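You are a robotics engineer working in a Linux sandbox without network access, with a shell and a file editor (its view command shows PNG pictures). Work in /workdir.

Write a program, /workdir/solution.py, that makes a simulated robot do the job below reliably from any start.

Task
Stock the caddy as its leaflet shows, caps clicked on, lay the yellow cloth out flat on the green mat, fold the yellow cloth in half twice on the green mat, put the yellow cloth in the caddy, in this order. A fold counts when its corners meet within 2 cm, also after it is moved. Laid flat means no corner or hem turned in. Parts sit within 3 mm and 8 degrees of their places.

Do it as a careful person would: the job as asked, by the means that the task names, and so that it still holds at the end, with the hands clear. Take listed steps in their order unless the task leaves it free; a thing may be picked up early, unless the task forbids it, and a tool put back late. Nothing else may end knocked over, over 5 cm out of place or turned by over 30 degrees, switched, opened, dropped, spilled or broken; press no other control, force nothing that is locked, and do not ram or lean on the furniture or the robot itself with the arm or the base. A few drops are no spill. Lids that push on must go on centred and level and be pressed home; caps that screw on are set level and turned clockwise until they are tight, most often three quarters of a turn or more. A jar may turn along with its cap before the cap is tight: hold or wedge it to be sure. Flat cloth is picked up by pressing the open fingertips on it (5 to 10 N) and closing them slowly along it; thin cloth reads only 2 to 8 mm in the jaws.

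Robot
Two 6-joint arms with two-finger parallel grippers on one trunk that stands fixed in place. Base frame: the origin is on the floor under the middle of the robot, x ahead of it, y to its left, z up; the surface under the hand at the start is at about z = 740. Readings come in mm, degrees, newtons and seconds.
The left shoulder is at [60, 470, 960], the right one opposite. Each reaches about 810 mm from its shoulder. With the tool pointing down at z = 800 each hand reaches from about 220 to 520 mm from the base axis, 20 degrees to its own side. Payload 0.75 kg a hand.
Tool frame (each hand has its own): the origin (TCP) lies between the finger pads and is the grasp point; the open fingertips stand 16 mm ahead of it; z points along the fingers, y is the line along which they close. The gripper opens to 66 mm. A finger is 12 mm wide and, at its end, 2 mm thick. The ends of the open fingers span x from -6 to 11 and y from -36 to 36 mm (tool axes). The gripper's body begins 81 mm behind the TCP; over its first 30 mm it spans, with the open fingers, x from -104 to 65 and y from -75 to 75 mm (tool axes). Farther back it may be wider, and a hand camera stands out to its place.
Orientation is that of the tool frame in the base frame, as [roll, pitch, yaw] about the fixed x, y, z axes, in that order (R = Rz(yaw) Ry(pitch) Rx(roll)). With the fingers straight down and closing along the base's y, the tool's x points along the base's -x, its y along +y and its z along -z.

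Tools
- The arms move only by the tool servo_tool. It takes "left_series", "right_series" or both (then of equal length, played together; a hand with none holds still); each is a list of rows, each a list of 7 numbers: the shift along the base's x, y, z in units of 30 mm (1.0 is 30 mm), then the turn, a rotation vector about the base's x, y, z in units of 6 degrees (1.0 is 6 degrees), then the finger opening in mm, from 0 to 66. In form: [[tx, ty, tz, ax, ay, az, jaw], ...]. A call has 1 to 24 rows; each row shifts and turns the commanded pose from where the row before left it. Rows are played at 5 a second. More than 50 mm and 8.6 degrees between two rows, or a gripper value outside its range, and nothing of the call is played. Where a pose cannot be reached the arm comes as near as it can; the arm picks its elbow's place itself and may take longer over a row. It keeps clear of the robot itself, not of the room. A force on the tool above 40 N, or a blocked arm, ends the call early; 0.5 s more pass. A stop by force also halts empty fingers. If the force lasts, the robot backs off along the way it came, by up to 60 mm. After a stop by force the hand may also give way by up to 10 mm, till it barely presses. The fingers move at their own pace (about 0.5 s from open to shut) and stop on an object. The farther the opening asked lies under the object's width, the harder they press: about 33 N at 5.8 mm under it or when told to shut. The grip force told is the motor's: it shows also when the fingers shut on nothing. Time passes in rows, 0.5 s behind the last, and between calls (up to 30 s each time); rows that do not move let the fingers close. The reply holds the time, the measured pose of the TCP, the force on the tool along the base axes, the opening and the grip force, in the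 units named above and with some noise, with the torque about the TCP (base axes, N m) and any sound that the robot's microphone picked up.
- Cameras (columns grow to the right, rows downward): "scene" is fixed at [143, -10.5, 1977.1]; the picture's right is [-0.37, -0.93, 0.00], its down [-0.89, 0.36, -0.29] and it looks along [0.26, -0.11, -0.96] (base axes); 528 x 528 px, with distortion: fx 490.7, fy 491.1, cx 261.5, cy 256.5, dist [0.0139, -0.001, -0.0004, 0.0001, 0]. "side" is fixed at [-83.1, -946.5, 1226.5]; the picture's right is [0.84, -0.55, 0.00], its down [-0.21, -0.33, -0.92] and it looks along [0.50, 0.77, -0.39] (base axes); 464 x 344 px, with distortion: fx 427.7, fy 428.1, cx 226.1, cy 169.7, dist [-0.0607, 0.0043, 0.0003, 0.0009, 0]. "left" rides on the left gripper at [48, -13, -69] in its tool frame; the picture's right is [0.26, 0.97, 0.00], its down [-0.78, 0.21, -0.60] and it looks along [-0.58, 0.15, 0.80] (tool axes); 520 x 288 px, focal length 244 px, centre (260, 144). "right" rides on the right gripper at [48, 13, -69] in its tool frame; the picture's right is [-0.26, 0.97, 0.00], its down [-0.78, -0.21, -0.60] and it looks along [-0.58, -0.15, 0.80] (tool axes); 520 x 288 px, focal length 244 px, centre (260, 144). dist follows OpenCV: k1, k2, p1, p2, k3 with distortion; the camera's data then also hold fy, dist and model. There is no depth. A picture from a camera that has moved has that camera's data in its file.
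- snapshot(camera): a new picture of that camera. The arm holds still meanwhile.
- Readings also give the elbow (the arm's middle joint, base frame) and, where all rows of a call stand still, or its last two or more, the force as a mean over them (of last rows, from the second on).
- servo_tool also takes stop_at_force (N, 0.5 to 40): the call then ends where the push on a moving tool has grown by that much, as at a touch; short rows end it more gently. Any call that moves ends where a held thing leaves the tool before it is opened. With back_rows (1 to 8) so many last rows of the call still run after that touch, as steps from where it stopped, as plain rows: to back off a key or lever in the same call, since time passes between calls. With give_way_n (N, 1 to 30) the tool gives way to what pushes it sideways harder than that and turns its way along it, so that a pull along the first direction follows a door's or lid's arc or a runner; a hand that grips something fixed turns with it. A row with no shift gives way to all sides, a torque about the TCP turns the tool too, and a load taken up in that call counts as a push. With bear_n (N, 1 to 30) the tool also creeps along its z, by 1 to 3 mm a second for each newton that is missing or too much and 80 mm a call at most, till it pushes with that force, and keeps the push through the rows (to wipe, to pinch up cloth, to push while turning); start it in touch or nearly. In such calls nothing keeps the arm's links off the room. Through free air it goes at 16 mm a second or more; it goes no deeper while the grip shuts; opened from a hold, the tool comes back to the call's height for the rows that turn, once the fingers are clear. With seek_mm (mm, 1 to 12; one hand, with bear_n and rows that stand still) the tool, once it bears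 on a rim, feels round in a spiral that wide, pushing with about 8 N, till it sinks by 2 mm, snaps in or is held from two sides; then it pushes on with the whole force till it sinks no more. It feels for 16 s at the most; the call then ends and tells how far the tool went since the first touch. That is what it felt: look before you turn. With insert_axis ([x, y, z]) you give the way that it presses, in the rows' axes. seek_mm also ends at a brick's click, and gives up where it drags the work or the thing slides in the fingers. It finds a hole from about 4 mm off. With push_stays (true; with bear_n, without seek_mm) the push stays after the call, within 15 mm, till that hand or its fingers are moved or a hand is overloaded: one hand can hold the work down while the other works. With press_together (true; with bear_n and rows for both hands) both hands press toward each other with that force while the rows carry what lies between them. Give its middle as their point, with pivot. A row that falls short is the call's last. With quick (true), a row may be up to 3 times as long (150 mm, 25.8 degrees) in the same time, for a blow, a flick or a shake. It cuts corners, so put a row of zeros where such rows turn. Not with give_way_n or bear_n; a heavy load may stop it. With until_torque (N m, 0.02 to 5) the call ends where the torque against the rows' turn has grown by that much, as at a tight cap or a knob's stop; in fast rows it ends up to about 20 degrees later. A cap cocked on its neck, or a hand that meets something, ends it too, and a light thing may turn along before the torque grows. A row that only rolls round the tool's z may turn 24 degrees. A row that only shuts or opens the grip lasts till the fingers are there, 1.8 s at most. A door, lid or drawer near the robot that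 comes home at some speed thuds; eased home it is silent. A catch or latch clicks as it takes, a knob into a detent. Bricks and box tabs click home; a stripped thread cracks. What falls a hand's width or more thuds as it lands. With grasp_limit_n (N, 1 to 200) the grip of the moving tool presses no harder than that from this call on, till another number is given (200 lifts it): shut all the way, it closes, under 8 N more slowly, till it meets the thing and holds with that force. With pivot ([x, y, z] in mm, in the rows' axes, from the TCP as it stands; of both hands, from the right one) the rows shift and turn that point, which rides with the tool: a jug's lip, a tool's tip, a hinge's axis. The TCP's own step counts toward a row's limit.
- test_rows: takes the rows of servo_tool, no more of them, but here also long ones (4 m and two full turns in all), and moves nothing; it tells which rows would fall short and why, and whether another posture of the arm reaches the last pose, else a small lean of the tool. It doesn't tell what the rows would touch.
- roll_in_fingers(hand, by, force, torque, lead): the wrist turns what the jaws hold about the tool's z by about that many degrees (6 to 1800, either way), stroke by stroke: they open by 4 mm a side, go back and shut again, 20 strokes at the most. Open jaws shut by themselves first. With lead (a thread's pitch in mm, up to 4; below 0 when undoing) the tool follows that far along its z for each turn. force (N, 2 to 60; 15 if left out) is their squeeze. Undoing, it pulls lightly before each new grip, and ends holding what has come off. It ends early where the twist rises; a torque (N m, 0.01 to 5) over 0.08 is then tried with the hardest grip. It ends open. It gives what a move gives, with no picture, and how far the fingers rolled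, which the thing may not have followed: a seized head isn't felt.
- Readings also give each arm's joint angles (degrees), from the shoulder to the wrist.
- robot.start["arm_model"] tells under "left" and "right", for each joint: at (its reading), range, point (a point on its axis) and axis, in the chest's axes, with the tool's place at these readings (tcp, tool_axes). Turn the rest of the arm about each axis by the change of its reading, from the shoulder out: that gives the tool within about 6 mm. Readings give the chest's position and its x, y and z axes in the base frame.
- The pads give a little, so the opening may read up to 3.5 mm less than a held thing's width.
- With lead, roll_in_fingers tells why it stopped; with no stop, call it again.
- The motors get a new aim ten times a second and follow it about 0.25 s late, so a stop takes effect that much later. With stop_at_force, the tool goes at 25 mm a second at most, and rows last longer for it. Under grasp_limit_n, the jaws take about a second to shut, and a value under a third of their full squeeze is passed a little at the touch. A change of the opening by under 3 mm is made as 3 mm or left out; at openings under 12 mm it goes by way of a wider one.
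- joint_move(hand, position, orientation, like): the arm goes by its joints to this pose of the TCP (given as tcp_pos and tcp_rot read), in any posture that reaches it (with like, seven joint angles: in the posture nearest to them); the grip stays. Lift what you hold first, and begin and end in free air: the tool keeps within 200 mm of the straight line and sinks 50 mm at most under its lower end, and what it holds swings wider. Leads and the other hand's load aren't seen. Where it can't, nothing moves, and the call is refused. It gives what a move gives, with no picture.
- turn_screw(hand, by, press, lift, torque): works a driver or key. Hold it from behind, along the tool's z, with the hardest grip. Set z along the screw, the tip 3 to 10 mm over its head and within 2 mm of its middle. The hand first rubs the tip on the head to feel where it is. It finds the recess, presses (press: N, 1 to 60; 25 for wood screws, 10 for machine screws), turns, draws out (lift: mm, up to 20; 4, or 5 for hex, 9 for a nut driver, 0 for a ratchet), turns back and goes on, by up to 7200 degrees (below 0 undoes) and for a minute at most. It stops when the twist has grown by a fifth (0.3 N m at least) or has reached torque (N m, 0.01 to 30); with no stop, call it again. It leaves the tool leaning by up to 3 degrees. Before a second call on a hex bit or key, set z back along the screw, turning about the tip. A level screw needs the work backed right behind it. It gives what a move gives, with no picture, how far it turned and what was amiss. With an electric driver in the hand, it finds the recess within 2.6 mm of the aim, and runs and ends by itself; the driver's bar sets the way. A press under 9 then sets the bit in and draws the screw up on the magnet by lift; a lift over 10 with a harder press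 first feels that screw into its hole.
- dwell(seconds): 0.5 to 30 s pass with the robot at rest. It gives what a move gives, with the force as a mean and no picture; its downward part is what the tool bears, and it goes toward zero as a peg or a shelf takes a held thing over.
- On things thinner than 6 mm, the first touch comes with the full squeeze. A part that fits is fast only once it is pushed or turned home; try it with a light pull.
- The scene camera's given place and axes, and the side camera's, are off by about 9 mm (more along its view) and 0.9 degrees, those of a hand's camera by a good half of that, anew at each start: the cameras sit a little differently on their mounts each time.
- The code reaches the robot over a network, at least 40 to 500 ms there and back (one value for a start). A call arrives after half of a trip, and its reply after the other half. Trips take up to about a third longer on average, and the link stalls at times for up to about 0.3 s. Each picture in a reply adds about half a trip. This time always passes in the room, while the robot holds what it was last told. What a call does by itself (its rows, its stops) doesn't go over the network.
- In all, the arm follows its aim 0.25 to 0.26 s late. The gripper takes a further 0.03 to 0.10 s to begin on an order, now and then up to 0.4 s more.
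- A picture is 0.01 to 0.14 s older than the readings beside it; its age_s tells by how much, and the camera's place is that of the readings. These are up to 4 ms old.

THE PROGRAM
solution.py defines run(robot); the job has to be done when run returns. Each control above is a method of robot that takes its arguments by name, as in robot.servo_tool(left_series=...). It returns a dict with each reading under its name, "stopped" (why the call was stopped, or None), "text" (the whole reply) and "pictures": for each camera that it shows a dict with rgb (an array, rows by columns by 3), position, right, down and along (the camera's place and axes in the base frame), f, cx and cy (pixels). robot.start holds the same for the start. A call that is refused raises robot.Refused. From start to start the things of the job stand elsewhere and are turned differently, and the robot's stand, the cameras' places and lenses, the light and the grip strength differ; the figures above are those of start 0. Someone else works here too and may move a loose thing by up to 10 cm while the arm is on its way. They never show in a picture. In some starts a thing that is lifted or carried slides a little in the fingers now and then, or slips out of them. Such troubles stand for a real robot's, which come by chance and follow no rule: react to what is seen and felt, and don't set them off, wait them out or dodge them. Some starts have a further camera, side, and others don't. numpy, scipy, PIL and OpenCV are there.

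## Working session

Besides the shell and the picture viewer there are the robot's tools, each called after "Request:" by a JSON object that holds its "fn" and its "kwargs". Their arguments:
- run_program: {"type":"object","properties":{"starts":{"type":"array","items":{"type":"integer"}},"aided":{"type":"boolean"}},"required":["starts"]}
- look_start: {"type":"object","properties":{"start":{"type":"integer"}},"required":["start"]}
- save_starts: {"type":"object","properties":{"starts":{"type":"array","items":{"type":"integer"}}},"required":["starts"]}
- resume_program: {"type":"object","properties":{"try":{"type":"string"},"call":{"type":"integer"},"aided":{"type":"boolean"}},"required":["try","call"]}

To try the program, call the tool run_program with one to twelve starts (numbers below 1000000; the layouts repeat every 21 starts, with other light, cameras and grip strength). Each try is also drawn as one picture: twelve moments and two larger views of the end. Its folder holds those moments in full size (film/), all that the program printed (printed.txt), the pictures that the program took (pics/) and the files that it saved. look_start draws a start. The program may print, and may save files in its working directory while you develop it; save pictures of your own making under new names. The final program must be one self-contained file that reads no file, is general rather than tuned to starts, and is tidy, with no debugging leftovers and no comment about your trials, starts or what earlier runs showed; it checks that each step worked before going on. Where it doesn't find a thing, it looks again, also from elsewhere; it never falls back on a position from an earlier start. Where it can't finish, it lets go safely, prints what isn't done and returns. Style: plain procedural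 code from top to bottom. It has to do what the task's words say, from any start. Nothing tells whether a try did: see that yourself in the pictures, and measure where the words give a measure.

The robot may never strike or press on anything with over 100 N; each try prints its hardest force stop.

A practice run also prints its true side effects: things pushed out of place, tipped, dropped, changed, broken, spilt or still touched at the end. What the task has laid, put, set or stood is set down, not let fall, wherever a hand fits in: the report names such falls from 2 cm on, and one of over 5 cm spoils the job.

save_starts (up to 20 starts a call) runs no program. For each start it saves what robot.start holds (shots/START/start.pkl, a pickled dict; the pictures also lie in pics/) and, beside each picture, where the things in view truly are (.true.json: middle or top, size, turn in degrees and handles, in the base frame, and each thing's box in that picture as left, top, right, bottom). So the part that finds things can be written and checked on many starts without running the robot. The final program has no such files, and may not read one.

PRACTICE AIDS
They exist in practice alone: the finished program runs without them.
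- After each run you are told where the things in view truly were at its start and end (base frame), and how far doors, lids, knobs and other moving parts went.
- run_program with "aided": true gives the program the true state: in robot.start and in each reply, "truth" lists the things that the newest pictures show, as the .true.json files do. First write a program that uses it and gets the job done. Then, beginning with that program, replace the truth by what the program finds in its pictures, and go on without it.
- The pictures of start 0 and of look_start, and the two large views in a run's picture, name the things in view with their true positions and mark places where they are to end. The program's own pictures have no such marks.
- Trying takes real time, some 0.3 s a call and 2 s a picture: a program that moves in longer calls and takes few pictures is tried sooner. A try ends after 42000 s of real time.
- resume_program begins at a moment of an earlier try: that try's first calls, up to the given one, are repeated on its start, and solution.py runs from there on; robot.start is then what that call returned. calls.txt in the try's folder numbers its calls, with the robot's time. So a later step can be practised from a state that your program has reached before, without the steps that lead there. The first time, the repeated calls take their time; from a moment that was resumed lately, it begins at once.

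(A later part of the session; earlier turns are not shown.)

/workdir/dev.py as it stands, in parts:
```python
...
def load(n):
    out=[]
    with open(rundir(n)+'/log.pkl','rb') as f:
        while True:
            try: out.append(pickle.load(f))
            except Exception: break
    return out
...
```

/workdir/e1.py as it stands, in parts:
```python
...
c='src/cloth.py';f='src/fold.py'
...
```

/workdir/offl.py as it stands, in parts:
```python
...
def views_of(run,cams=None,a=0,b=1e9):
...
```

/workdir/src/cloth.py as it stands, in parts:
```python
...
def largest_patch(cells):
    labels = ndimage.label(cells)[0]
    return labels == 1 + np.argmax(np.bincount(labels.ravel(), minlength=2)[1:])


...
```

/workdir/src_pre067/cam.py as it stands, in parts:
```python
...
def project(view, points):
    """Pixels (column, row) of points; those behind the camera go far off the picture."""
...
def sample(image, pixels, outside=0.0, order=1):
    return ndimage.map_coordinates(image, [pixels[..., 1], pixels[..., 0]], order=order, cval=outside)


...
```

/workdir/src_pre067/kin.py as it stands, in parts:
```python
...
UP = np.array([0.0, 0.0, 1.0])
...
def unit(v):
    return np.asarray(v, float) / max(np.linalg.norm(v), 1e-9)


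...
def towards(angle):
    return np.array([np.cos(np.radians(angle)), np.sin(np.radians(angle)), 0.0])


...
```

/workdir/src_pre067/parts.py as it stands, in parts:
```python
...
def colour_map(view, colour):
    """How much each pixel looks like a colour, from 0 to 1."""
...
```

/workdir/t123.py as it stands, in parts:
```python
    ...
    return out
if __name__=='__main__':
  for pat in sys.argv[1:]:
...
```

```bash
cd /workdir && cat offl.py; cat exp/g1.py; cat b.sh; cat t121.py; ls runs/068_start115 | head; ls runs/068_start115/pics | wc -l
```

```text
# offline helpers: load the source modules without a robot
from dev import *
import os
def dbg(*a):
    if not QUIET: print(*a)
QUIET=True
for m in ('kin','cam','motion','calib','survey','parts','stock','cloth','fold','main'):
    if os.path.exists(f'/workdir/src/{m}.py'): exec(open(f'/workdir/src/{m}.py').read())
class FakeRobot:
    Refused=RuntimeError
    def __init__(s,start): s.start=start
    def snapshot(s,camera): return {'pictures':{camera:s.pic}}
def view_of(p):
    S['reading']=p['read'];S['robot'].pic=p
    v=look(p['cam']);v['n']=p['n'];v['truth']=p.get('truth');return v
def fresh(run):
    L=load(run);begin(FakeRobot(L[0][3]));return L
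def dots(im,px,c=(255,0,255),r=1):
    for u in np.reshape(px,(-1,2)):
        if abs(u).max()<2000: cv2.circle(im,(int(u[0]*16),int(u[1]*16)),int(r*16),c,-1,cv2.LINE_AA,4)
    return im
def views_of(run,cams=None,a=0,b=1e9):
    L=fresh(run);st=[]
    with open(run+'/state.pkl','rb') as f:
        while True:
            try: st.append(pickle.load(f))
            except EOFError: break
    rb=S['robot'];S.update(st[-1][1][0]);S['robot']=rb;S.setdefault('aside',{})
    return [view_of(p) for p in pics(run,cams) if a<=p['n']<=b and p['read'] is not None],st[-1][1][1]

def on_plane(view, pixels, z):
    d = rays(view, pixels)
    return view["t"] + d * (z - view["t"][2]) / np.minimum(d[..., 2:], -1e-3)

def rays(view, pixels):
    seen = (np.asarray(pixels, float) - view["centre"]) / view["f"]
    xy = seen
    for _ in range(4):
        r2 = (xy**2).sum(-1, keepdims=True)
        xy = seen / (1 + view["k"][0] * r2 + view["k"][1] * r2**2)
    d = np.concatenate([xy, np.ones_like(xy[..., :1])], -1) @ view["R"].T
    return d / np.linalg.norm(d, axis=-1, keepdims=True)


NAMES=dict(bottle='blue spray bottle',tube='swab tube',brush='yellow dusting brush',puffer='red air puffer',cap='orange spray cap',lid='green swab lid')
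KNOWN={}
def remember():
    for t in LOG.truth or []: KNOWN[t['name']]=t
def true_off(name):
    t,c=true(NAMES[name]),true('white cleaning')
    if t and c: return (np.array(t['centre'])-c['centre'])[:2]-HOLES[CLOSES.get(name,name)],t['centre'][2]-height_of(name)/2-740-SEAT_HEIGHT[name],t.get('tilt')
def W(p):
    return from_caddy(np.array(p,float)-at(KNOWN['c0'],TABLE),KNOWN.get('caddy0'))
def report(tag):
    remember(); c=KNOWN.get('yellow cloth')
    if c and 'c0' in KNOWN: dbg(tag,W(c['own_corners']).round().astype(int).tolist(),c['lies_open'],c['top_z'],[reading(h,'gripper_width') for h in HANDS])
    else: dbg(tag,[[0,0,740]],0,740)
def shots():
    look('scene')
def setup(robot):
    begin(robot); remember(); prepare(); remember()
    if 'white cleaning caddy' in KNOWN: KNOWN['c0']=KNOWN['white cleaning caddy']['centre'][:2]; KNOWN['caddy0']=S['caddy'].copy()
#!/bin/sh
# b.sh exp/x.py : library + experiment -> solution.py
cd /workdir; L=""; for m in kin cam motion calib survey parts stock cloth fold main; do [ -f src/$m.py ] && L="$L src/$m.py"; done
python3 build.py $L "$@"
python3 lint.py
# smoke test of an experiment build on a kinematic stand-in
import sys,os,pickle,types,time,numpy as np
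from dev import load
import fake
run='/workdir/runs/067_start114'; L=load(run)
def state(n):
    with open(run+'/state.pkl','rb') as f:
        while True:
            try: k,v=pickle.load(f)
            except EOFError: break
            if k<=n: st=v
    return st
n=354; st=state(n); rep=[r for i,_,_,r in L if i<=n and 'time' in r][-1]; P={}
for i,_,_,r in L:
    if i<=n: P.update(r.get('pictures') or {})
os.makedirs('/tmp/sm',exist_ok=True); os.chdir('/tmp/sm'); open('dbg.txt','w')
M=types.ModuleType('m'); exec(open('/workdir/solution.py').read(),M.__dict__)
rb=fake.Kin(rep,P); rb.start=dict(time=0,truth=rep.get('truth'))
def setup(robot):
    M.S.clear(); M.S.update(st[0]); M.S.update(robot=robot,reading=rep,fingers=dict.fromkeys(M.HANDS)); M.KNOWN.update(st[1])
M.setup=setup; M.stock=lambda n:None; M.has_moved=lambda *a:False; M.shows_cloth=lambda p:0
sq=lambda x,y,a,b:np.array([[x,y,740],[x+a,y,740],[x+a,y+b,740],[x,y+b,740.]])
count=[0]
def spread():
    views,mid=M.find_cloth(); count[0]+=1
    if count[0]>1: M.take_out_of_caddy(np.array([470,-260,740.]),0); rb.rep['time']=1300
    return sq(280,-130,294,294),views
real=M.see_folded; seq=[sq(280,-30,147,294),sq(280,120,147,147),sq(395,-340,147,147)]*3
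def see(f):
    M.report('x'); v,_=M.find_cloth(); c=seq.pop(0); print('over',M.overshoot(c+[0,5,0]) if f==2 else ''); real(f); return c,v
M.spread_cloth=spread; M.see_folded=see
t=time.time(); M.run(rb); print(time.time()-t); print(open('dbg.txt').read()[-2500:])
calls.txt
dbg.txt
film
film.png
log.pkl
pics
printed.txt
solution.py
state.pkl
406
```

```bash
cd /workdir && cat > t124.py <<'E'
# cache the close corner views of run 068
from offl import *
import pickle
V=pickle.load(open('views068.pkl','rb'))
for run in sorted({v['run'] for v in V}):
    vs,kn=views_of('runs/'+run,['left','right'])
    for v in V:
        if v['run']==run:
            w=[w for w in vs if w['n']<=v['n']][-1]
            v['view']={k:w[k] for k in w if k not in('truth','maps')}; v['cloth']=colour_map(w,'cloth'); v['gap']=v['n']-w['n']
    print(run,[(v['where'],v['k'],v['gap'],v['view']['name']) for v in V if v['run']==run][:8])
pickle.dump(V,open('views068b.pkl','wb'))
E
python3 t124.py
```

```text
068_start115 [('mat', 'B', 1, 'left'), ('mat', 'C', 1, 'left'), ('caddy', 'A', 1, 'right'), ('caddy', 'B', 1, 'right'), ('caddy', 'E', 1, 'right'), ('caddy', 'C', 1, 'right'), ('caddy', 'D', 1, 'right')]
068_start116 [('mat', 'B', 1, 'left'), ('mat', 'C', 1, 'left'), ('caddy', 'A', 1, 'right'), ('caddy', 'B', 1, 'left'), ('caddy', 'E', 1, 'right'), ('caddy', 'C', 1, 'right'), ('caddy', 'D', 1, 'right')]
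068_start117 [('mat', 'B', 1, 'left'), ('mat', 'C', 1, 'left'), ('caddy', 'A', 1, 'right'), ('caddy', 'B', 1, 'right'), ('caddy', 'E', 1, 'right'), ('caddy', 'C', 1, 'right'), ('caddy', 'D', 1, 'right')]
068_start118 [('mat', 'B', 1, 'left'), ('mat', 'C', 1, 'left'), ('caddy', 'A', 1, 'right'), ('caddy', 'B', 1, 'right'), ('caddy', 'E', 1, 'right'), ('caddy', 'C', 1, 'right'), ('caddy', 'D', 1, 'right')]
068_start119 [('mat', 'B', 1, 'left'), ('mat', 'C', 1, 'left'), ('caddy', 'A', 1, 'right'), ('caddy', 'B', 1, 'right'), ('caddy', 'E', 1, 'right'), ('caddy', 'C', 1, 'right'), ('caddy', 'D', 1, 'right'), ('mat', 'B', 1, 'left')]
068_start120 [('mat', 'B', 1, 'left'), ('mat', 'C', 1, 'left'), ('caddy', 'A', 1, 'right'), ('caddy', 'B', 1, 'right'), ('caddy', 'E', 1, 'right'), ('caddy', 'C', 1, 'right'), ('caddy', 'D', 1, 'right'), ('mat', 'B', 1, 'left')]
068_start121 [('mat', 'B', 1, 'left'), ('mat', 'C', 1, 'left'), ('caddy', 'A', 1, 'right'), ('caddy', 'B', 1, 'right'), ('caddy', 'E', 1, 'right'), ('caddy', 'C', 1, 'right'), ('caddy', 'D', 1, 'right')]
068_start122 [('mat', 'B', 1, 'left'), ('mat', 'C', 1, 'left'), ('caddy', 'A', 1, 'right'), ('caddy', 'B', 1, 'right'), ('caddy', 'E', 1, 'right'), ('caddy', 'C', 1, 'right'), ('caddy', 'D', 1, 'right'), ('mat', 'B', 1, 'left')]
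068_start123 [('mat', 'B', 1, 'left'), ('mat', 'C', 1, 'left'), ('mat', 'B', 1, 'left'), ('mat', 'C', 1, 'left'), ('caddy', 'A', 1, 'right'), ('caddy', 'B', 1, 'right'), ('caddy', 'E', 1, 'right'), ('caddy', 'C', 1, 'right')]
068_start124 [('mat', 'B', 1, 'left'), ('mat', 'C', 1, 'left'), ('caddy', 'A', 1, 'right'), ('caddy', 'B', 1, 'right'), ('caddy', 'E', 1, 'right'), ('caddy', 'C', 1, 'right'), ('caddy', 'D', 1, 'right')]
068_start125 [('mat', 'B', 1, 'left'), ('mat', 'C', 1, 'left'), ('caddy', 'A', 1, 'right'), ('caddy', 'B', 1, 'right'), ('caddy', 'E', 1, 'right'), ('caddy', 'C', 1, 'right'), ('caddy', 'D', 1, 'right'), ('mat', 'B', 1, 'left')]
068_start126 [('mat', 'B', 1, 'left'), ('mat', 'C', 1, 'left'), ('caddy', 'A', 1, 'right'), ('caddy', 'B', 1, 'right'), ('caddy', 'E', 1, 'right'), ('caddy', 'C', 1, 'right'), ('caddy', 'D', 1, 'right')]
```

```bash
cd /workdir && cat > t125.py <<'E'
from offl import *
import pickle,sys
V=pickle.load(open('views068b.pkl','rb'))
def sp(c,k): return np.linalg.norm(c[:,None,:k]-c[None,:,:k],axis=2).max()
def lag_of(v,draw=False):
    corners=v['corners']; view=v['view']
    i, steps = np.argmax(corners @ towards(45)), np.arange(-55, 20.0)
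    corner, axes = corners[i] + 12 * UP, [unit(corners[i] - corners[i - k]) for k in (1, 3)]
    pixels = project(view, corner + steps[:, None, None] * axes[0] + steps[:, None] * axes[1])
    cloth = sample(v['cloth'], pixels) > 0.4
    shade = np.log(ndimage.gaussian_filter(sample(view["rgb"][..., :2].mean(2), pixels), 0.8) + 5)
    plain = ndimage.binary_opening(cloth & (ndimage.grey_closing(shade, 9) - shade < 0.06), np.ones((9, 9)))
    if not plain.any(): return np.inf,None,None
    top, all_layers = np.argwhere(largest_patch(plain)), np.argwhere(cloth)
    tip = top[top.sum(1).argmax()]
    far=all_layers[(all_layers > tip - 25).all(1)].max(0)
    return np.linalg.norm(far - tip), pixels[tuple(tip)], pixels[tuple(far)]
def tile(v,S_=4,R=45):
    view=v['view']; c=v['corners']; i=np.argmax(c@towards(45)); u=project(view,c[i]+12*UP-[10,10,0])
    M=np.array([[S_,0,S_*(R-u[0])],[0,S_,S_*(R-u[1])]],float)
    im=cv2.warpAffine(np.ascontiguousarray(view['rgb']).astype(np.uint8),M,(2*R*S_,2*R*S_),flags=cv2.INTER_CUBIC)
    f=lambda p:tuple(int(x) for x in M@[*p,1])
    lag,a,b=lag_of(v)
    for p,col in zip(v['true'],((255,0,0),(0,255,255),(0,0,255),(255,0,255))): cv2.circle(im,f(project(view,p)),3,col,-1)
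    if a is not None: cv2.line(im,f(a),f(b),(0,0,0),1)
    t=v['true']; d=(t[3]-t[0]).astype(int)
    cv2.putText(im,'%s.%d %s 2D%.0f 3D%.0f seen%.0f'%(v['run'][9:],v['cyc'],v['k'],sp(t,2),sp(t,3),lag),(3,16),0,0.55,(255,255,255),2)
    cv2.putText(im,'%s.%d %s 2D%.0f 3D%.0f seen%.0f'%(v['run'][9:],v['cyc'],v['k'],sp(t,2),sp(t,3),lag),(3,16),0,0.55,(0,0,0),1)
    return im
if __name__=='__main__':
    W=[v for v in V if (v['where'],v['k'])==(sys.argv[1],sys.argv[2])]
    for v in W:
        t=v['true']; print(v['run'][9:],v['cyc'],(t[2]-t[0]).astype(int),(t[3]-t[0]).astype(int),'2D %.0f 3D %.1f seen %.0f'%(sp(t,2),sp(t,3),lag_of(v)[0]),v['view']['R'][:,2].round(2),np.linalg.norm(v['view']['t']-t[0]).round())
    T=[tile(v) for v in W]; T+=[T[0]*0]*(-len(T)%5)
    cv2.imwrite('v/c.png',np.vstack([np.hstack(T[i:i+5]) for i in range(0,len(T),5)])[...,::-1])
E
python3 t125.py mat B
```

```text
115 1 [ 1 17  4] [-3  2  3] 2D 19 3D 19.3 seen 24 [-0.04 -0.69 -0.72] 205.0
116 1 [2 1 9] [  5 -11  21] 2D 12 3D 24.2 seen 29 [-0.03 -0.7  -0.72] 205.0
117 1 [ -8 -12  21] [ -2 -33   5] 2D 33 3D 33.4 seen 38 [-0.01 -0.69 -0.72] 203.0
118 1 [4 7 6] [  8 -10  18] 2D 17 3D 22.1 seen 32 [-0.02 -0.69 -0.73] 204.0
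119 1 [ 0  9 10] [ -2 -11  11] 2D 20 3D 20.1 seen 26 [-0.02 -0.69 -0.72] 205.0
119 2 [ 2  6 18] [ 1 -7 16] 2D 13 3D 21.7 seen 25 [-0.02 -0.69 -0.72] 199.0
119 3 [ 3  1 10] [ -3 -22  11] 2D 27 3D 29.2 seen 42 [-0.01 -0.69 -0.72] 201.0
120 1 [-3  5  4] [ 0 -6 14] 2D 11 3D 15.2 seen 27 [-0.02 -0.69 -0.72] 200.0
120 2 [2 8 6] [ 2 -6 21] 2D 14 3D 21.9 seen 36 [-0.02 -0.69 -0.72] 202.0
121 1 [-2  7  6] [ 0 -4  6] 2D 11 3D 11.2 seen 18 [-0.01 -0.69 -0.72] 213.0
122 1 [19 10 14] [17 -4 26] 2D 21 3D 31.3 seen 35 [-0.02 -0.69 -0.73] 206.0
122 2 [-2  1  3] [-10   2  12] 2D 11 3D 15.7 seen 28 [-0.02 -0.69 -0.72] 202.0
123 1 [7 3 7] [ 8 -6  7] 2D 10 3D 12.2 seen 15 [-0.03 -0.69 -0.72] 204.0
123 2 [-2 -8 28] [-13 -27  21] 2D 30 3D 36.6 seen 53 [-0.03 -0.69 -0.72] 203.0
124 1 [ 1  9 12] [-18  -1  10] 2D 22 3D 23.4 seen 29 [-0.02 -0.69 -0.72] 203.0
125 1 [0 8 2] [-4  2  5] 2D 10 3D 10.5 seen 10 [-0.03 -0.69 -0.72] 211.0
125 2 [2 7 2] [-6 -9 13] 2D 18 3D 21.0 seen 29 [-0.02 -0.69 -0.73] 212.0
126 1 [ 0  3 16] [-1 -1 13] 2D 7 3D 16.3 seen 20 [-0.02 -0.69 -0.73] 207.0
```

View /workdir/v/c.png

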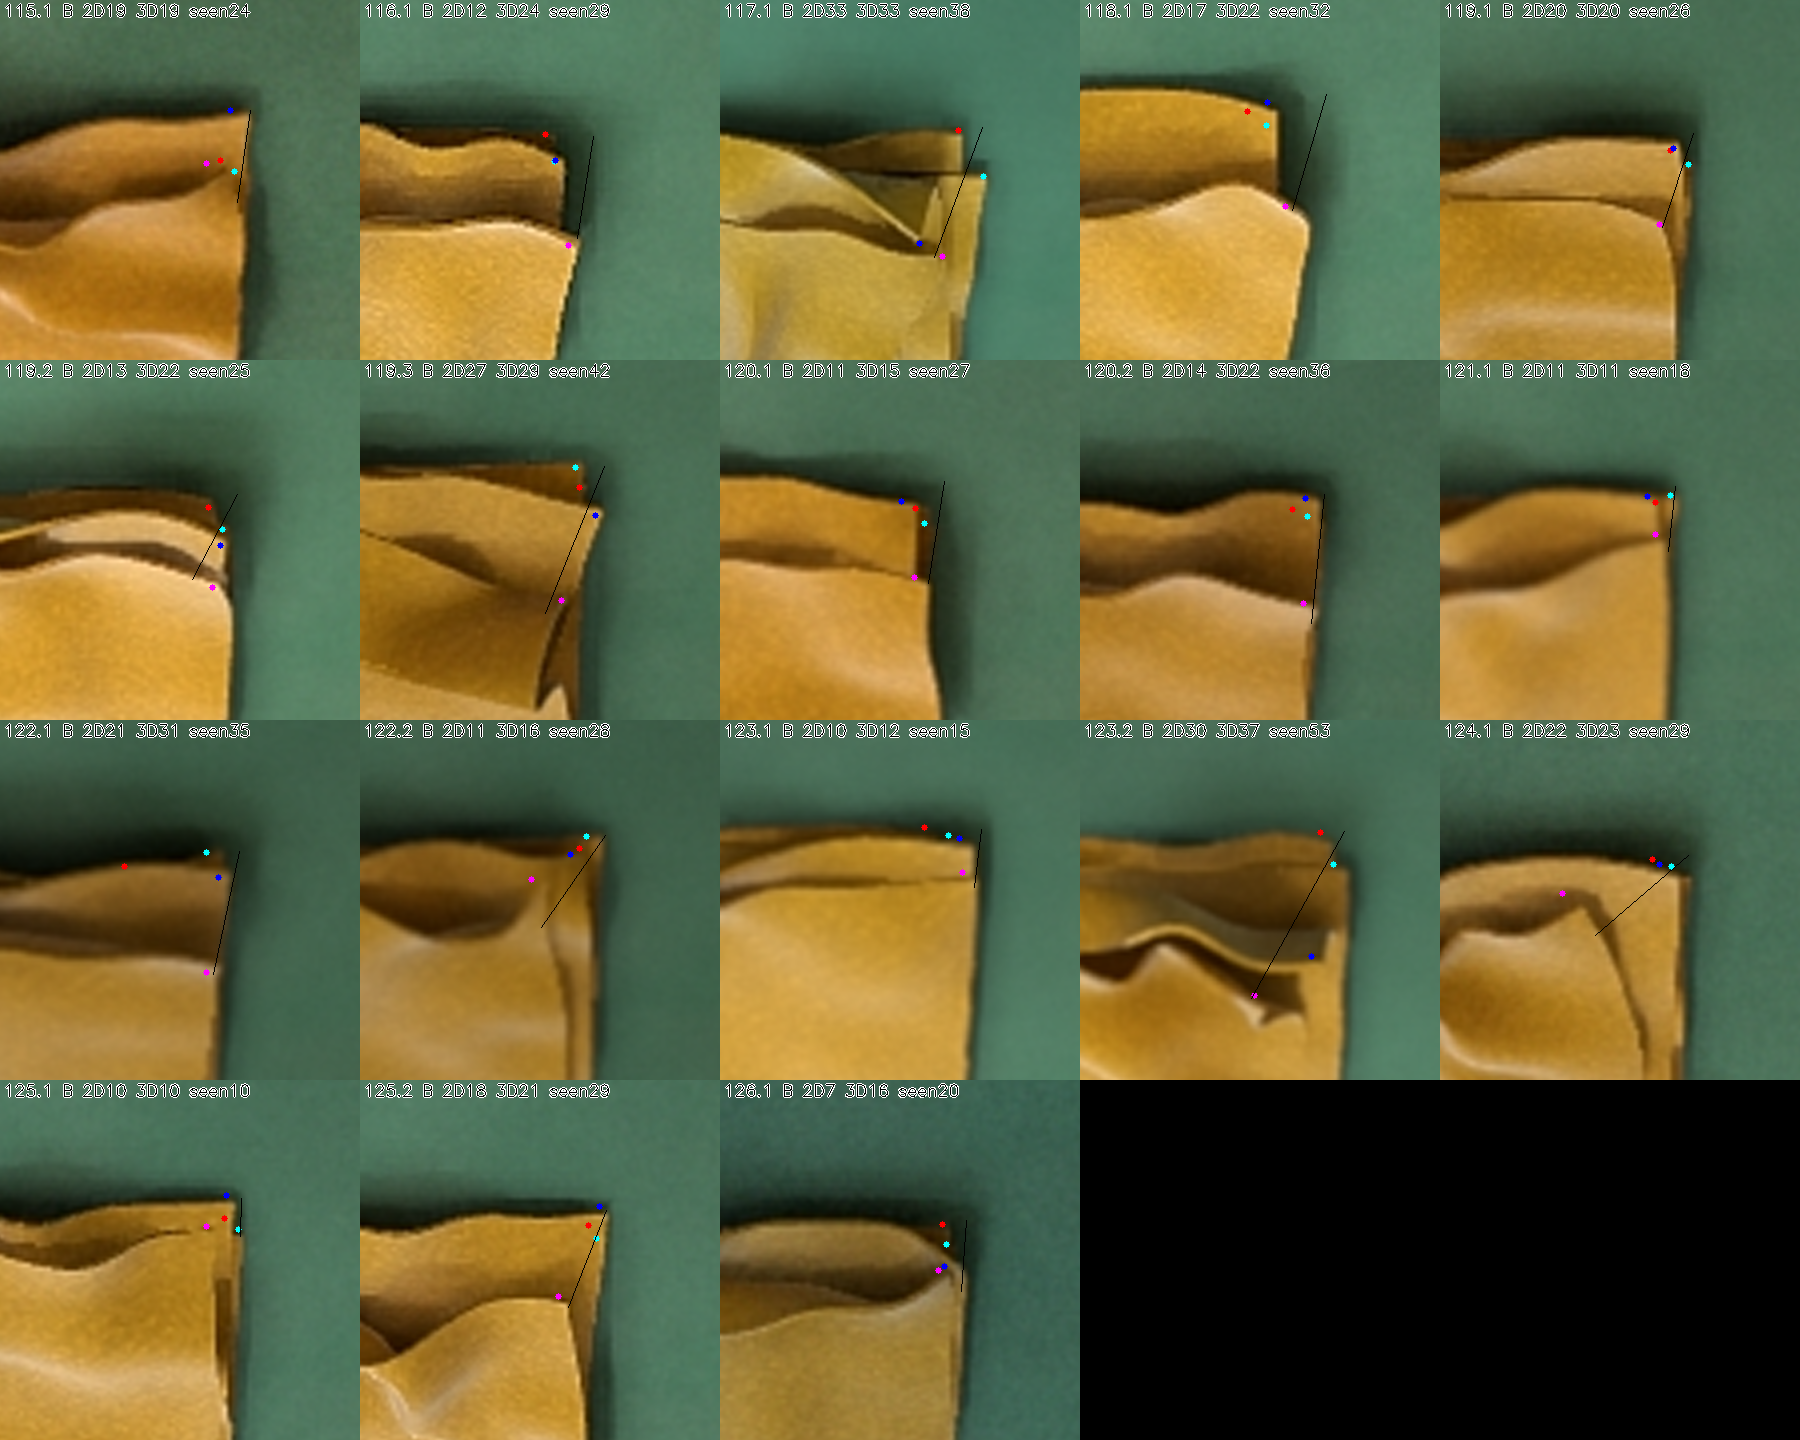

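```bash
cd /workdir; python3 t125.py caddy A; python3 t125.py caddy E; python3 t125.py caddy B
```

```text
115 1 [0 9 8] [-8 -3  8] 2D 14 3D 14.4 seen 19 [ 0.04 -0.4  -0.92] 209.0
116 1 [-1  3  8] [-1 -5 13] 2D 8 3D 14.0 seen 14 [-0.1  -0.3  -0.95] 198.0
117 1 [-8 -9 19] [ -3 -29   3] 2D 29 3D 29.3 seen 34 [ 0.04 -0.4  -0.91] 189.0
118 1 [2 4 8] [  4 -16  17] 2D 20 3D 23.7 seen 27 [-0.06 -0.41 -0.91] 200.0
119 1 [-1  6  8] [  3 -18  11] 2D 24 3D 24.5 seen 29 [-0.02 -0.5  -0.86] 213.0
119 2 [ 2  5 12] [  1 -13  12] 2D 18 3D 18.0 seen 26 [-0.03 -0.5  -0.86] 210.0
119 3 [2 6 3] [-2  0  6] 2D 7 3D 9.3 seen 9 [-0.03 -0.5  -0.86] 210.0
120 1 [-4  7  3] [ 2 -8 12] 2D 16 3D 18.5 seen 23 [-0.02 -0.5  -0.86] 204.0
120 2 [-3  6 10] [-6 -6 21] 2D 12 3D 22.6 seen 19 [ 0.05 -0.4  -0.91] 202.0
121 1 [-1  6 10] [  7 -10   8] 2D 18 3D 19.0 seen 19 [-0.06 -0.4  -0.92] 206.0
122 1 [ 6  1 10] [  7 -11  12] 2D 13 3D 17.7 seen 16 [ 0.04 -0.41 -0.91] 196.0
122 2 [-2  1  3] [-3 -2 13] 2D 9 3D 15.0 seen 20 [ 0.04 -0.41 -0.91] 197.0
123 2 [-2  5  9] [-15 -25  24] 2D 33 3D 37.8 seen 43 [-0.02 -0.51 -0.86] 192.0
124 1 [ 0  5 10] [-16   3  12] 2D 19 3D 21.5 seen 21 [-0.03 -0.51 -0.86] 213.0
125 1 [4 4 3] [ 1 -2  7] 2D 7 3D 7.8 seen 9 [ 0.05 -0.41 -0.91] 207.0
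125 2 [1 6 3] [ -4 -13  15] 2D 20 3D 23.0 seen 27 [-0.06 -0.41 -0.91] 204.0
126 1 [  6 -14  16] [  8 -18  13] 2D 20 3D 23.6 seen 26 [-0.03 -0.51 -0.86] 193.0
115 1 [0 9 8] [-8 -3  8] 2D 14 3D 14.4 seen 19 [-0.02 -0.2  -0.98] 205.0
116 1 [-1  3  8] [-1 -5 13] 2D 8 3D 14.0 seen 8 [ 0.38  0.34 -0.86] 219.0
117 1 [-8 -9 19] [ -3 -29   3] 2D 29 3D 29.3 seen 32 [-0.02 -0.2  -0.98] 193.0
118 1 [2 4 8] [  4 -16  17] 2D 20 3D 23.7 seen 26 [-0.01 -0.21 -0.98] 206.0
119 1 [-1  6  8] [  3 -18  11] 2D 24 3D 24.5 seen 26 [-0.11 -0.11 -0.99] 213.0
119 2 [ 2  5 12] [  1 -13  12] 2D 18 3D 18.0 seen 21 [-0.1  -0.11 -0.99] 215.0
119 3 [2 6 3] [-2  0  6] 2D 7 3D 9.3 seen 6 [-0.11 -0.12 -0.99] 208.0
120 1 [-4  7  3] [ 2 -8 12] 2D 16 3D 18.5 seen 20 [-0.01 -0.19 -0.98] 211.0
120 2 [-3  6 10] [-6 -6 21] 2D 12 3D 22.6 seen 17 [-0.01 -0.19 -0.98] 211.0
121 1 [-1  6 10] [  7 -10   8] 2D 18 3D 19.0 seen 20 [ 0.25  0.15 -0.96] 217.0
122 1 [ 6  1 10] [  7 -11  12] 2D 13 3D 17.7 seen 15 [-0.02 -0.21 -0.98] 200.0
122 2 [-2  1  3] [-3 -2 13] 2D 9 3D 15.0 seen 19 [-0.01 -0.2  -0.98] 204.0
123 2 [-2  5  9] [-15 -25  24] 2D 33 3D 37.8 seen 41 [ 0.   -0.2  -0.98] 204.0
124 1 [ 0  5 10] [-16   3  12] 2D 19 3D 21.5 seen 20 [ 0.   -0.2  -0.98] 218.0
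125 1 [4 4 3] [ 1 -2  7] 2D 7 3D 7.8 seen 1 [ 0.25  0.15 -0.96] 218.0
125 2 [1 6 3] [ -4 -13  15] 2D 20 3D 23.0 seen 24 [-0.02 -0.21 -0.98] 205.0
126 1 [  6 -14  16] [  8 -18  13] 2D 20 3D 23.6 seen 20 [-0.01 -0.2  -0.98] 198.0
115 1 [0 9 8] [-8 -3  8] 2D 14 3D 14.4 seen 23 [ 0.02 -0.7  -0.72] 204.0
116 1 [-1  3  8] [-1 -5 13] 2D 8 3D 14.0 seen 25 [ 0.15 -0.83 -0.53] 290.0
117 1 [-8 -9 19] [ -3 -29   3] 2D 29 3D 29.3 seen 36 [ 0.03 -0.69 -0.72] 185.0
118 1 [2 4 8] [  4 -16  17] 2D 20 3D 23.7 seen 30 [-0.   -0.61 -0.79] 200.0
119 1 [-1  6  8] [  3 -18  11] 2D 24 3D 24.5 seen 30 [ 0.03 -0.69 -0.72] 211.0
119 2 [ 2  5 12] [  1 -13  12] 2D 18 3D 18.0 seen 32 [ 0.03 -0.69 -0.72] 207.0
119 3 [2 6 3] [-2  0  6] 2D 7 3D 9.3 seen 11 [ 0.03 -0.69 -0.72] 206.0
120 1 [-4  7  3] [ 2 -8 12] 2D 16 3D 18.5 seen 27 [ 0.03 -0.7  -0.72] 201.0
120 2 [-3  6 10] [-6 -6 21] 2D 12 3D 22.6 seen 32 [ 0.03 -0.69 -0.72] 205.0
121 1 [-1  6 10] [  7 -10   8] 2D 18 3D 19.0 seen 22 [ 0.01 -0.6  -0.8 ] 206.0
122 1 [ 6  1 10] [  7 -11  12] 2D 13 3D 17.7 seen 21 [ 0.02 -0.7  -0.72] 188.0
122 2 [-2  1  3] [-3 -2 13] 2D 9 3D 15.0 seen 26 [ 0.02 -0.7  -0.71] 191.0
123 2 [-2  5  9] [-15 -25  24] 2D 33 3D 37.8 seen 7 [ 0.03 -0.7  -0.71] 190.0
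124 1 [ 0  5 10] [-16   3  12] 2D 19 3D 21.5 seen 23 [ 0.03 -0.7  -0.71] 210.0
125 1 [4 4 3] [ 1 -2  7] 2D 7 3D 7.8 seen 13 [ 0.   -0.61 -0.8 ] 203.0
125 2 [1 6 3] [ -4 -13  15] 2D 20 3D 23.0 seen 29 [ 0.01 -0.61 -0.79] 204.0
126 1 [  6 -14  16] [  8 -18  13] 2D 20 3D 23.6 seen 34 [ 0.03 -0.7  -0.71] 185.0
```

View /workdir/v/c.png

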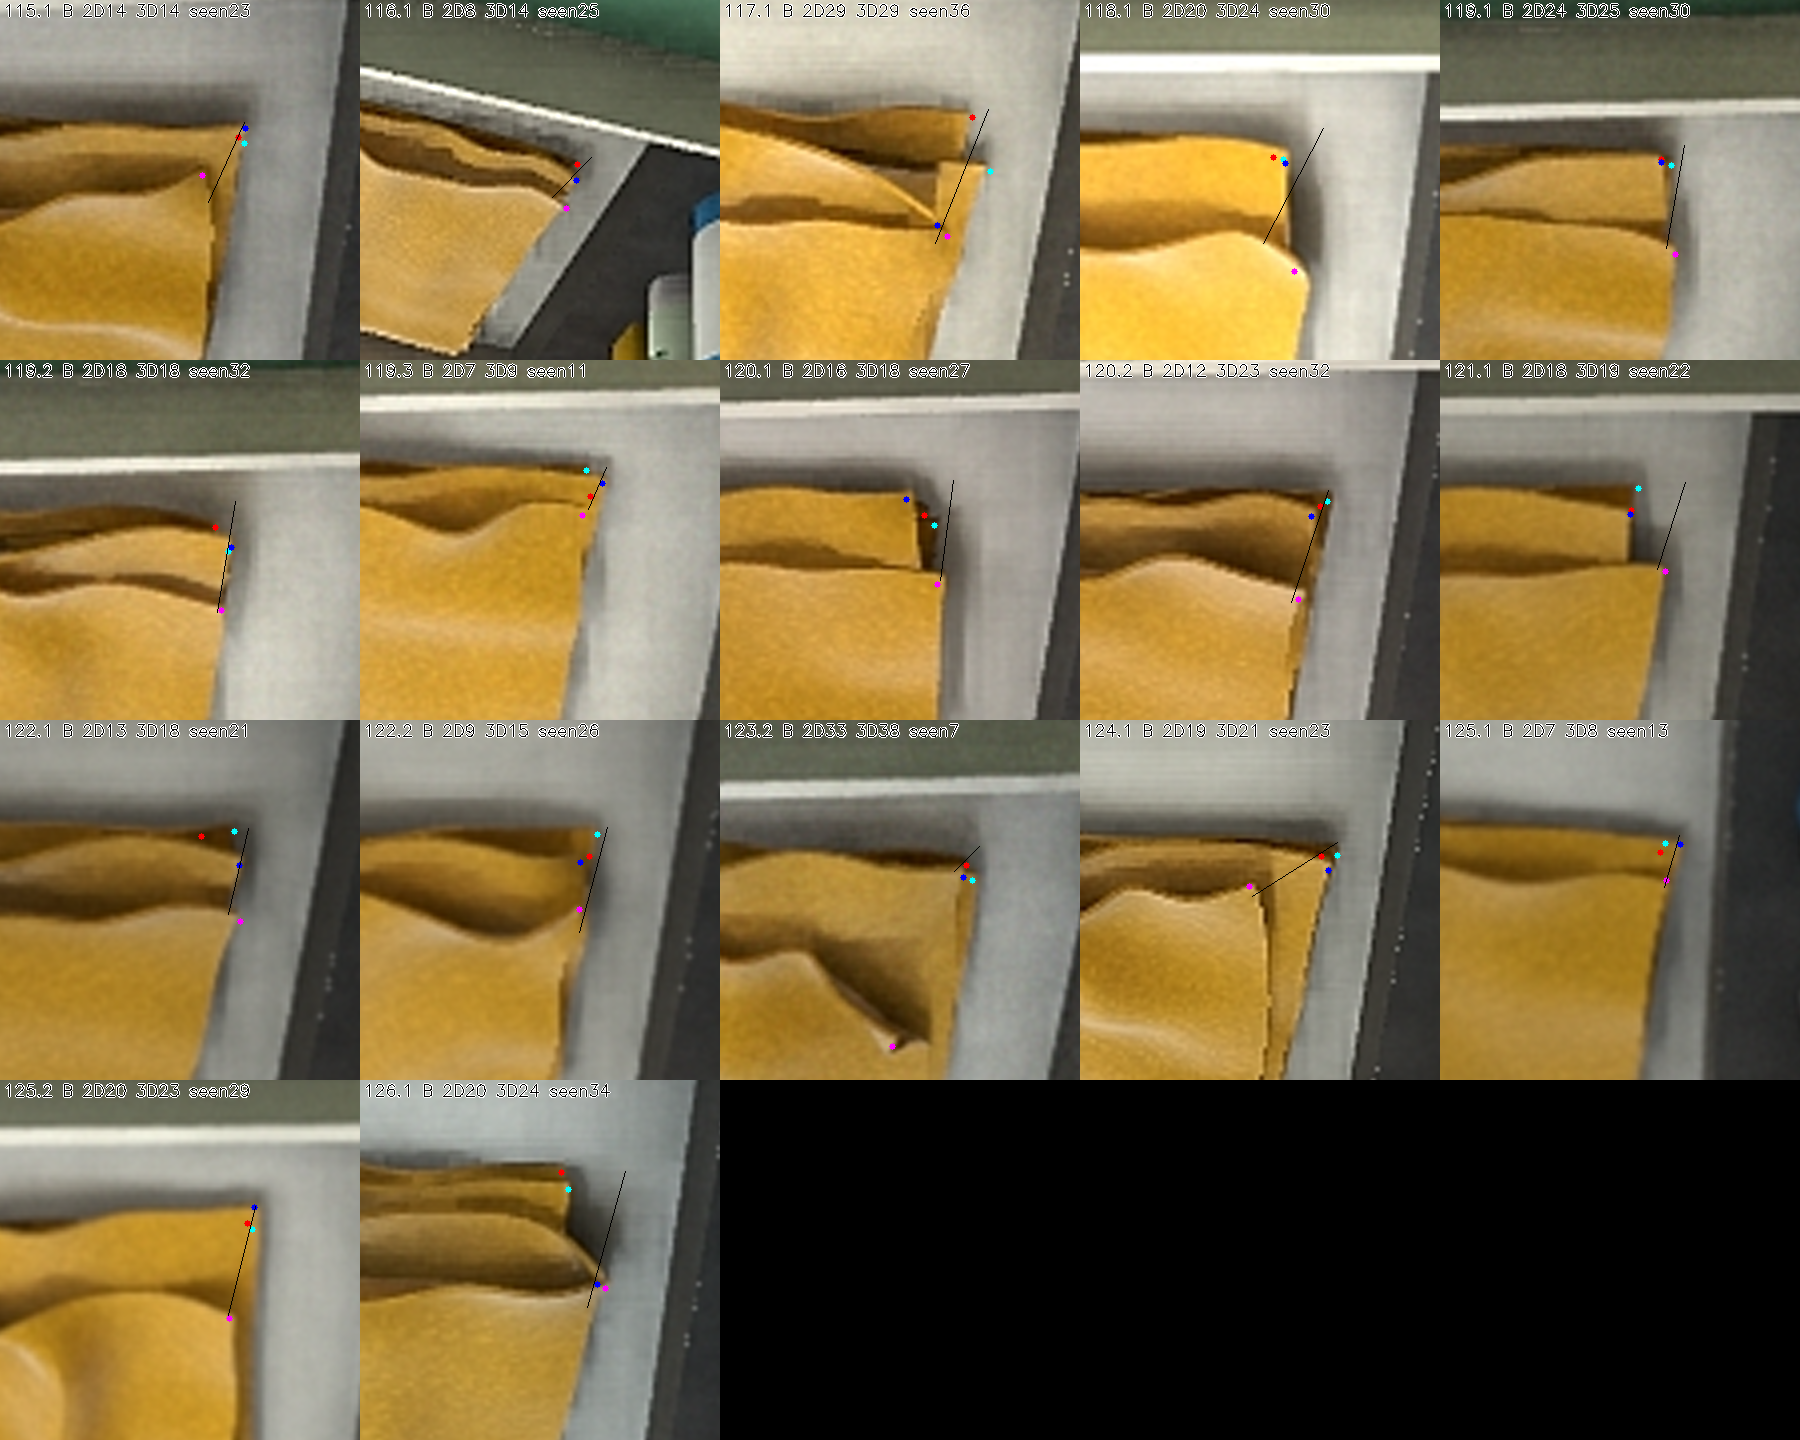

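```bash
cd /workdir && python3 t123.py 050 053 062 2>&1 | cut -c1-200; for d in src_053 src_062; do echo ==== $d; diff <(sed -n '/^def fold_first/,/^def tilted/p' $d/fold.py) <(sed -n '/^def fold_first/,/^def tilted/p' src/fold.py); done
```

```text
050   1 L[1. 9. 3.] R[0. 6. 4.] | [ 5.  5. 12.] [ 9. 14. -4.] [4. 8. 6.] [-2.  4. -5.] [-4.  5. -3.] L3 over -15 open 24 w 5.2) 0 t [ 1.3  0.1 20.2]
050  10 L[-12.  -6.  26.] R[1. 2. 5.] | [ 2.  4. 19.] [6. 8. 3.] [ 6. 13.  6.] [ 5.  0. -5.] [ 0.  6. -1.] L3 over -31 open 11 w 4.6) 5 t [ 1.5  0.6 21.9]
050  11 L[2. 2. 1.] R[2. 2. 1.] | [2. 3. 3.] [-2.  1.  3.] [0. 3. 2.] [ 2.  5. -3.] [ 2.  6. -2.] L3 over -30 open 21 w 4.3) 5 t [-1.1  0.7 20.5]
050  15 L[3. 1. 2.] R[3. 0. 3.] | [10. -2.  0.] [16.  2. -7.] [ 23.   1. -12.] [  9.   8. -10.] [ 4. 13. -9.] L3 over -23 open 24 w 3.1) 0 t [ 0.7 -0.8 20.5]
050  17 L[-4. -2. 10.] R[ 26. -23.  -4.] | [ 14. -30.   2.] [21. -2. 25.] [18.  9. 28.] [18. 31.  0.] [21. 28.  4.] L3 over 6 open 30 w 6.0) 0 t [ 1.6 -1.1 20.2]
050  19 L[-7. -1.  2.] R[-13.  -5.  11.] | [-24.  23.  35.] [-27.  38.  15.] [-20.  44.  -1.] [-9. 10. -7.] [-8. 14. -5.] L3 over 5 open 21 w 4.6) 0 t [ 0.8  1.3 21.4]
050   2 L[  1. -10.   1.] R[ 1. -3.  1.] | [ 0. -2.  3.] [ -1.  -1. -10.] [  3.  -1. -10.] [-3.  9.  1.] [-2. 12.  1.] L3 over -29 open 16 w 5.0) 0 t [ 0.2 -0.7 20.2]
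050   3 L[-4.  1.  8.] R[-13.   8.   3.] | [-9. 21.  1.] [-7.  0.  0.] [-5.  3. -1.] [-6.  0.  2.] [-8.  1. -1.] L3 over 1 open 5 w 8.3) 5 t [ 0.5 -0.2 20.7]
050   5 L[ -1. -32.   3.] R[1. 0. 1.] | [-2.  0.  1.] [1. 1. 2.] [1. 2. 1.] [-1.  5.  0.] [-1.  4.  0.] L3 over -41 open 12 w 4.2) 0 t [-0.2 -0.5 20. ]
050   6 L[-2. -2.  9.] R[2. 1. 3.] | [2. 0. 6.] [5. 3. 6.] [5. 6. 7.] [ 3.  3. -5.] [-14.  32.   0.] L3 over -34 open 18 w 5.0) 0 t [ 1.  -0.3 20.5]
050   7 L[4. 1. 1.] R[2. 5. 1.] | [1. 6. 8.] [0. 7. 0.] [0. 7. 0.] [-3.  1.  0.] [-7.  2.  0.] L3 over -35 open 11 w 4.8) 0 t [-0.5  0.2 20.4]
050   9 L[ 2. -6.  1.] R[-2. -2.  1.] | [ 1. -2. 16.] [10. 15. 12.] [ 9. 16.  9.] [ 1.  5. -2.] [ 1.  5. -2.] L3 over -25 open 15 w 4.2) 0 t [ 0.  -0.4 21.5]
mean [[-1.4, -3.8, 5.6], [0.8, -0.8, 2.5], [0.2, 2.2, 8.8], [2.6, 7.2, 3.8], [3.7, 9.2, 2.9], [1.2, 6.8, -2.8], [-1.3, 10.7, -1.5]]
053  43 L[3. 2. 1.] R[ 1. 10. 14.] | [-2. 16. 10.] [-11.   6.   0.] [-16.  -8.  -2.] [-18. -12.   1.] [-18.  -8.  -5.] L3 over -1 open -4 w 3.5) 0 t [-1.8 -0.8 19.9]
053  46 L[3. 2. 2.] R[6. 3. 3.] | [ 7.  4. 18.] [12. 11.  9.] [10. 17.  7.] [ 3.  8. -8.] [  3.   8. -10.] L3 over -23 open 13 w 4.8) 0 t [ 1.  -1.1 21.1]
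053  47 L[-2. -5. 11.] R[1. 1. 1.] | [ 1.  7. 17.] [ 3. 12.  5.] [ 3.  5. -1.] [-1.  8. -1.] [-3. 17.  3.] L3 over -20 open 4 w 4.5) 0 t [-0.4  0.1 20.2]
053  48 L[-1.  0.  2.] R[-3.  8. 10.] | [ 3.  8. 23.] [ 6. 29.  8.] [ 4. 14.  8.] [-1.  3. -5.] [-1.  4. -3.] L3 over -31 open 6 w 4.5) 0 t [ 0.4  0.8 19.8]
053  49 L[ 8. -5.  0.] R[ 1. -6.  1.] | [ 3. -1.  1.] [ 6.  5. -4.] [ 7.  3. -5.] [13.  9. -4.] [ 6. 19. -3.] L3 over -22 open 8 w 4.2) 0 t [ 0.1 -0.3 19.9]
053  50 L[ 2. -1.  1.] R[1. 1. 1.] | [-4.  8.  9.] [ 1.  1. -3.] [ 6.  9. -5.] [6. 1. 5.] [2. 5. 3.] L3 over -22 open 4 w 4.8) 0 t [ 1.7 -1.  20.6]
053  54 L[3. 3. 1.] R[-4.  5.  9.] | [-4.  9. 28.] [11. 32.  8.] [ -8.  53. -25.] [-1.  9. -3.] [-2. 10. -3.] L3 over 4 open 14 w 4.9) 0 t [ 2.   0.1 19.8]
053  56 L[7. 8. 1.] R[2. 3. 3.] | [4. 2. 2.] [0. 0. 3.] [3. 3. 3.] [ 1.  6. -2.] [ 0.  8. -3.] L3 over -47 open 8 w 3.6) 0 t [-0.8 -0.3 21.6]
053  57 L[18. 14. -3.] R[3. 4. 1.] | [3. 2. 4.] [1. 2. 1.] [1. 5. 4.] [2. 6. 0.] [1. 6. 0.] L3 over -14 open 25 w 7.2) 0 t [ 0.7  0.5 19.9]
053  58 L[ 2.  1. 11.] R[-2.  1.  2.] | [ 2. 10. 31.] [-6. 42. 17.] [-5. 29. -3.] [  6.  12. -10.] [ 2. 15. -3.] L3 over 6 open 16 w 7.1) 0 t [-0.5 -0.3 19.7]
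053  61 L[ -6. -12.  23.] R[ 0. -3.  2.] | [ 3.  7. 39.] [ 5. 41. 21.] [ 9. 26.  4.] [ 2. 20. -5.] [nan nan nan] L3 over 9 open 23 w 3.0) 0 t [ 0.  -0.2 21.5]
053  61 L[ 8.  9. -3.] R[4. 1. 1.] | [ 8. -3. -4.] [  5. -10.  -3.] [  8. -10.   1.] [12.  8.  2.] [7. 5. 1.] L3 over -30 open 23 w 4.4) 0 t [ 1.1  0.3 20.6]
mean [[3.8, 1.3, 3.9], [0.8, 2.3, 4.0], [2.0, 5.8, 14.8], [2.8, 14.2, 5.2], [1.8, 12.2, -1.2], [2.0, 6.5, -2.5], [-0.3, 8.1, -2.1]]
062 101 L[  5. -19.   5.] R[-26.  -2.   1.]
062 101 L[-4. -4. 10.] R[0. 0. 2.] | [13. -1. -1.] [9. 5. 0.] [11. 12. -3.] [ 8.  7. -5.] [ 7.  5. -4.] L3 over 2 open 15 w 2.6) 0 t [ 0.2  0.5 20.3]
062 102 L[ 13. -15.   1.] R[  2. -10.   4.]
062 102 L[ 22. -14.   5.] R[  2. -14.   6.] | [ -4. -11.  21.] [ 8. 30. 30.] [ 1. 35. 28.] [ 3. 34. -2.] [ 5. 27. -2.] L3 over -21 open 0 w 2.3) 0 t [-0.4 -0.7 19.7]
062  84 L[  8. -19.   6.] R[-14. -14.  11.]
062  84 L[ 36. -14.  -1.] R[  5. -12.   7.]
062  84 L[16. -1. -5.] R[ 2. -5.  4.] | [ 3. -3.  8.] [-9. 19. -5.] [ 5. 19. -2.] [ 6. 17. -2.] [ 3. 21. -3.] L3 over 17 open 16 w 3.0) 0 t [ 0.8 -0.5 19.2]
062  85 L[ 1. -1.  1.] R[ 2. -3.  4.] | [ 9. -2.  2.] [38. 23. 29.] [48. 32. 31.] [ 11.   9. -10.] [  9.   8. -10.] L3 over -25 open 5 w 3.1) 0 t [-0.6 -0.1 20.3]
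062  85 L[-4. -9. 12.] R[3. 2. 1.] | [21. -5. -4.] [38. 79. 19.] [55. 66.  6.] [55. 63. -6.] [-1. 21.  3.] L3 over -1 open 1 w 2.4) 0 t [ 1.   0.1 20.1]
062  87 L[-1.  3.  2.] R[3. 6. 2.] | [5. 4. 6.] [11. 11.  9.] [ 9. 18. 14.] [-1.  3. -3.] [-2.  6. -6.] L3 over -36 open 10 w 5.7) 5 t [-1.2 -0.3 19.6]
062  89 L[ 0. 15. -2.] R[35. 14.  0.]
062  89 L[-7. -2. 13.] R[-2.  3.  2.] | [0. 4. 3.] [0. 2. 3.] [-1.  5.  5.] [-1.  3. -1.] [-2.  3.  1.] L3 over -41 open 5 w 4.4) 0 t [-0.6 -0.3 19.7]
062  93 L[-1. -4. 11.] R[ 0. -3.  5.] | [ 1. -3.  2.] [ 3. -1.  3.] [12.  1.  0.] [10.  7. -9.] [3. 8. 2.] L3 over -36 open 6 w 3.9) 0 t [ 1.8 -0.2 21. ]
062  95 L[5. 0. 2.] R[0. 1. 2.] | [ 5.  7. 17.] [ 9. 16. -1.] [14. 12. -4.] [ 2.  9. -2.] [ 2.  7. -3.] L3 over 18 open 22 w 3.1) 0 t [-0.6 -0.8 20.5]
062  96 L[ 2. -6.  3.] R[ 3. -1.  1.] | [2. 3. 7.] [ 3.  7. -2.] [ 6.  3. -6.] [-2.  7. -1.] [ 0.  7. -2.] L3 over -31 open 12 w 4.7) 0 t [ 1.4 -0.9 20.7]
062  97 L[ 1. -9. 10.] R[1. 3. 7.] | [ 4. 11. 28.] [ 8. 20. 17.] [ 7. 37.  1.] [ 0.  6. -7.] [ 0.  7. -6.] L3 over -13 open 6 w 8.4) 0 t [ 0.3  0.4 20.5]
062  98 L[ 0. -2.  8.] R[ 2. -2.  3.] | [ 4.  6. 31.] [18. 40. 12.] [17. 37.  4.] [ 35.  72. -28.] [nan nan nan] L3 over -17 open 12 w 3.9) 0 t [ 0.2  0.1 20.4]
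062  98 L[10. 12. 16.] R[0. 1. 2.] | [2. 0. 3.] [11.  7. -8.] [12.  5. -9.] [ 2. 14. -9.] [-6. 15.  5.] L3 over -29 open 19 w 3.1) 0 t [ 1.2 -0.4 20.5]
mean [[4.0, -2.4, 6.2], [1.0, -1.1, 3.4], [3.6, 0.8, 8.7], [8.3, 12.6, 6.8], [11.3, 16.3, 5.0], [3.5, 10.5, -4.6], [1.7, 10.4, -2.5]]
==== src_053
6,7c6,7
<         place = edge + 14 * inward + 1.5 * towards(0)
<         poses[hand] = tip_pose(place, heading(inward), stance(hand, [place], heading(inward))[1])
---
>         place = edge + 14 * inward + 0.7 * towards(0)
>         poses[hand] = tip_pose(place, heading(inward), stance(hand, [place], heading(inward), GRIPPER)[1])
22c22
<         S["spine"] = [tip_of(hand) for hand in HANDS]
---
>         S["held"] = [tip_of(hand) for hand in HANDS]
51,59d50
< def pat(corner, inward):
<     """Presses a corner of the folded cloth flat with the left hand's open fingertips."""
<     across = np.cross(inward, UP)
<     poses = {"left": tip_pose(corner - 14 * inward - 47 * across + 4 * UP, heading(-inward), 0)}
<     if hover(poses, OPEN):
<         touch_down(poses, 6)
<     lift_off(poses)
< 
< 
68c59
<     goal = far - 29 * along + ((start - end) @ across + 4) * across
---
>     goal = far - 29.5 * along + ((start - end) @ across + 4) * across
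73c64,65
<            for share, height, tilt in ((0.08, 40, 10), (0.28, 72, 25), (0.5, 80, 40), (0.72, 66, 50), (0.9, 38, 50), (1, 20, 50))]
---
>            for share, height, tilt in ((0.08, 40, 10), (0.28, 72, 25), (0.5, 80, 40), (0.72, 66, 50), (0.9, 38, 50),
>                                        (1, 20, 50))]
87,88c79
<     S["lower corner"], S["spine"] = (max(corners, key=lambda corner: corner @ (across - along)), along), []
<     pat(far + SIDE / 4 * across, along)
---
>     S["lower corner"], S["held"] = (max(corners, key=lambda corner: corner @ (across + along)), along), []
==== src_062
6c6
<         place = edge + 14 * inward - 0.5 * towards(0)
---
>         place = edge + 14 * inward + 0.7 * towards(0)
59c59
<     goal = far - 27 * along + ((start - end) @ across + 4) * across
---
>     goal = far - 29.5 * along + ((start - end) @ across + 4) * across
64c64,65
<            for share, height, tilt in ((0.08, 40, 10), (0.28, 72, 25), (0.5, 80, 40), (0.72, 66, 50), (0.9, 38, 50), (1, 20, 50))]
---
>            for share, height, tilt in ((0.08, 40, 10), (0.28, 72, 25), (0.5, 80, 40), (0.72, 66, 50), (0.9, 38, 50),
>                                        (1, 20, 50))]
78c79
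<     S["lower corner"], S["held"] = (max(corners, key=lambda corner: corner @ (across - along)), along), []
---
>     S["lower corner"], S["held"] = (max(corners, key=lambda corner: corner @ (across + along)), along), []
```

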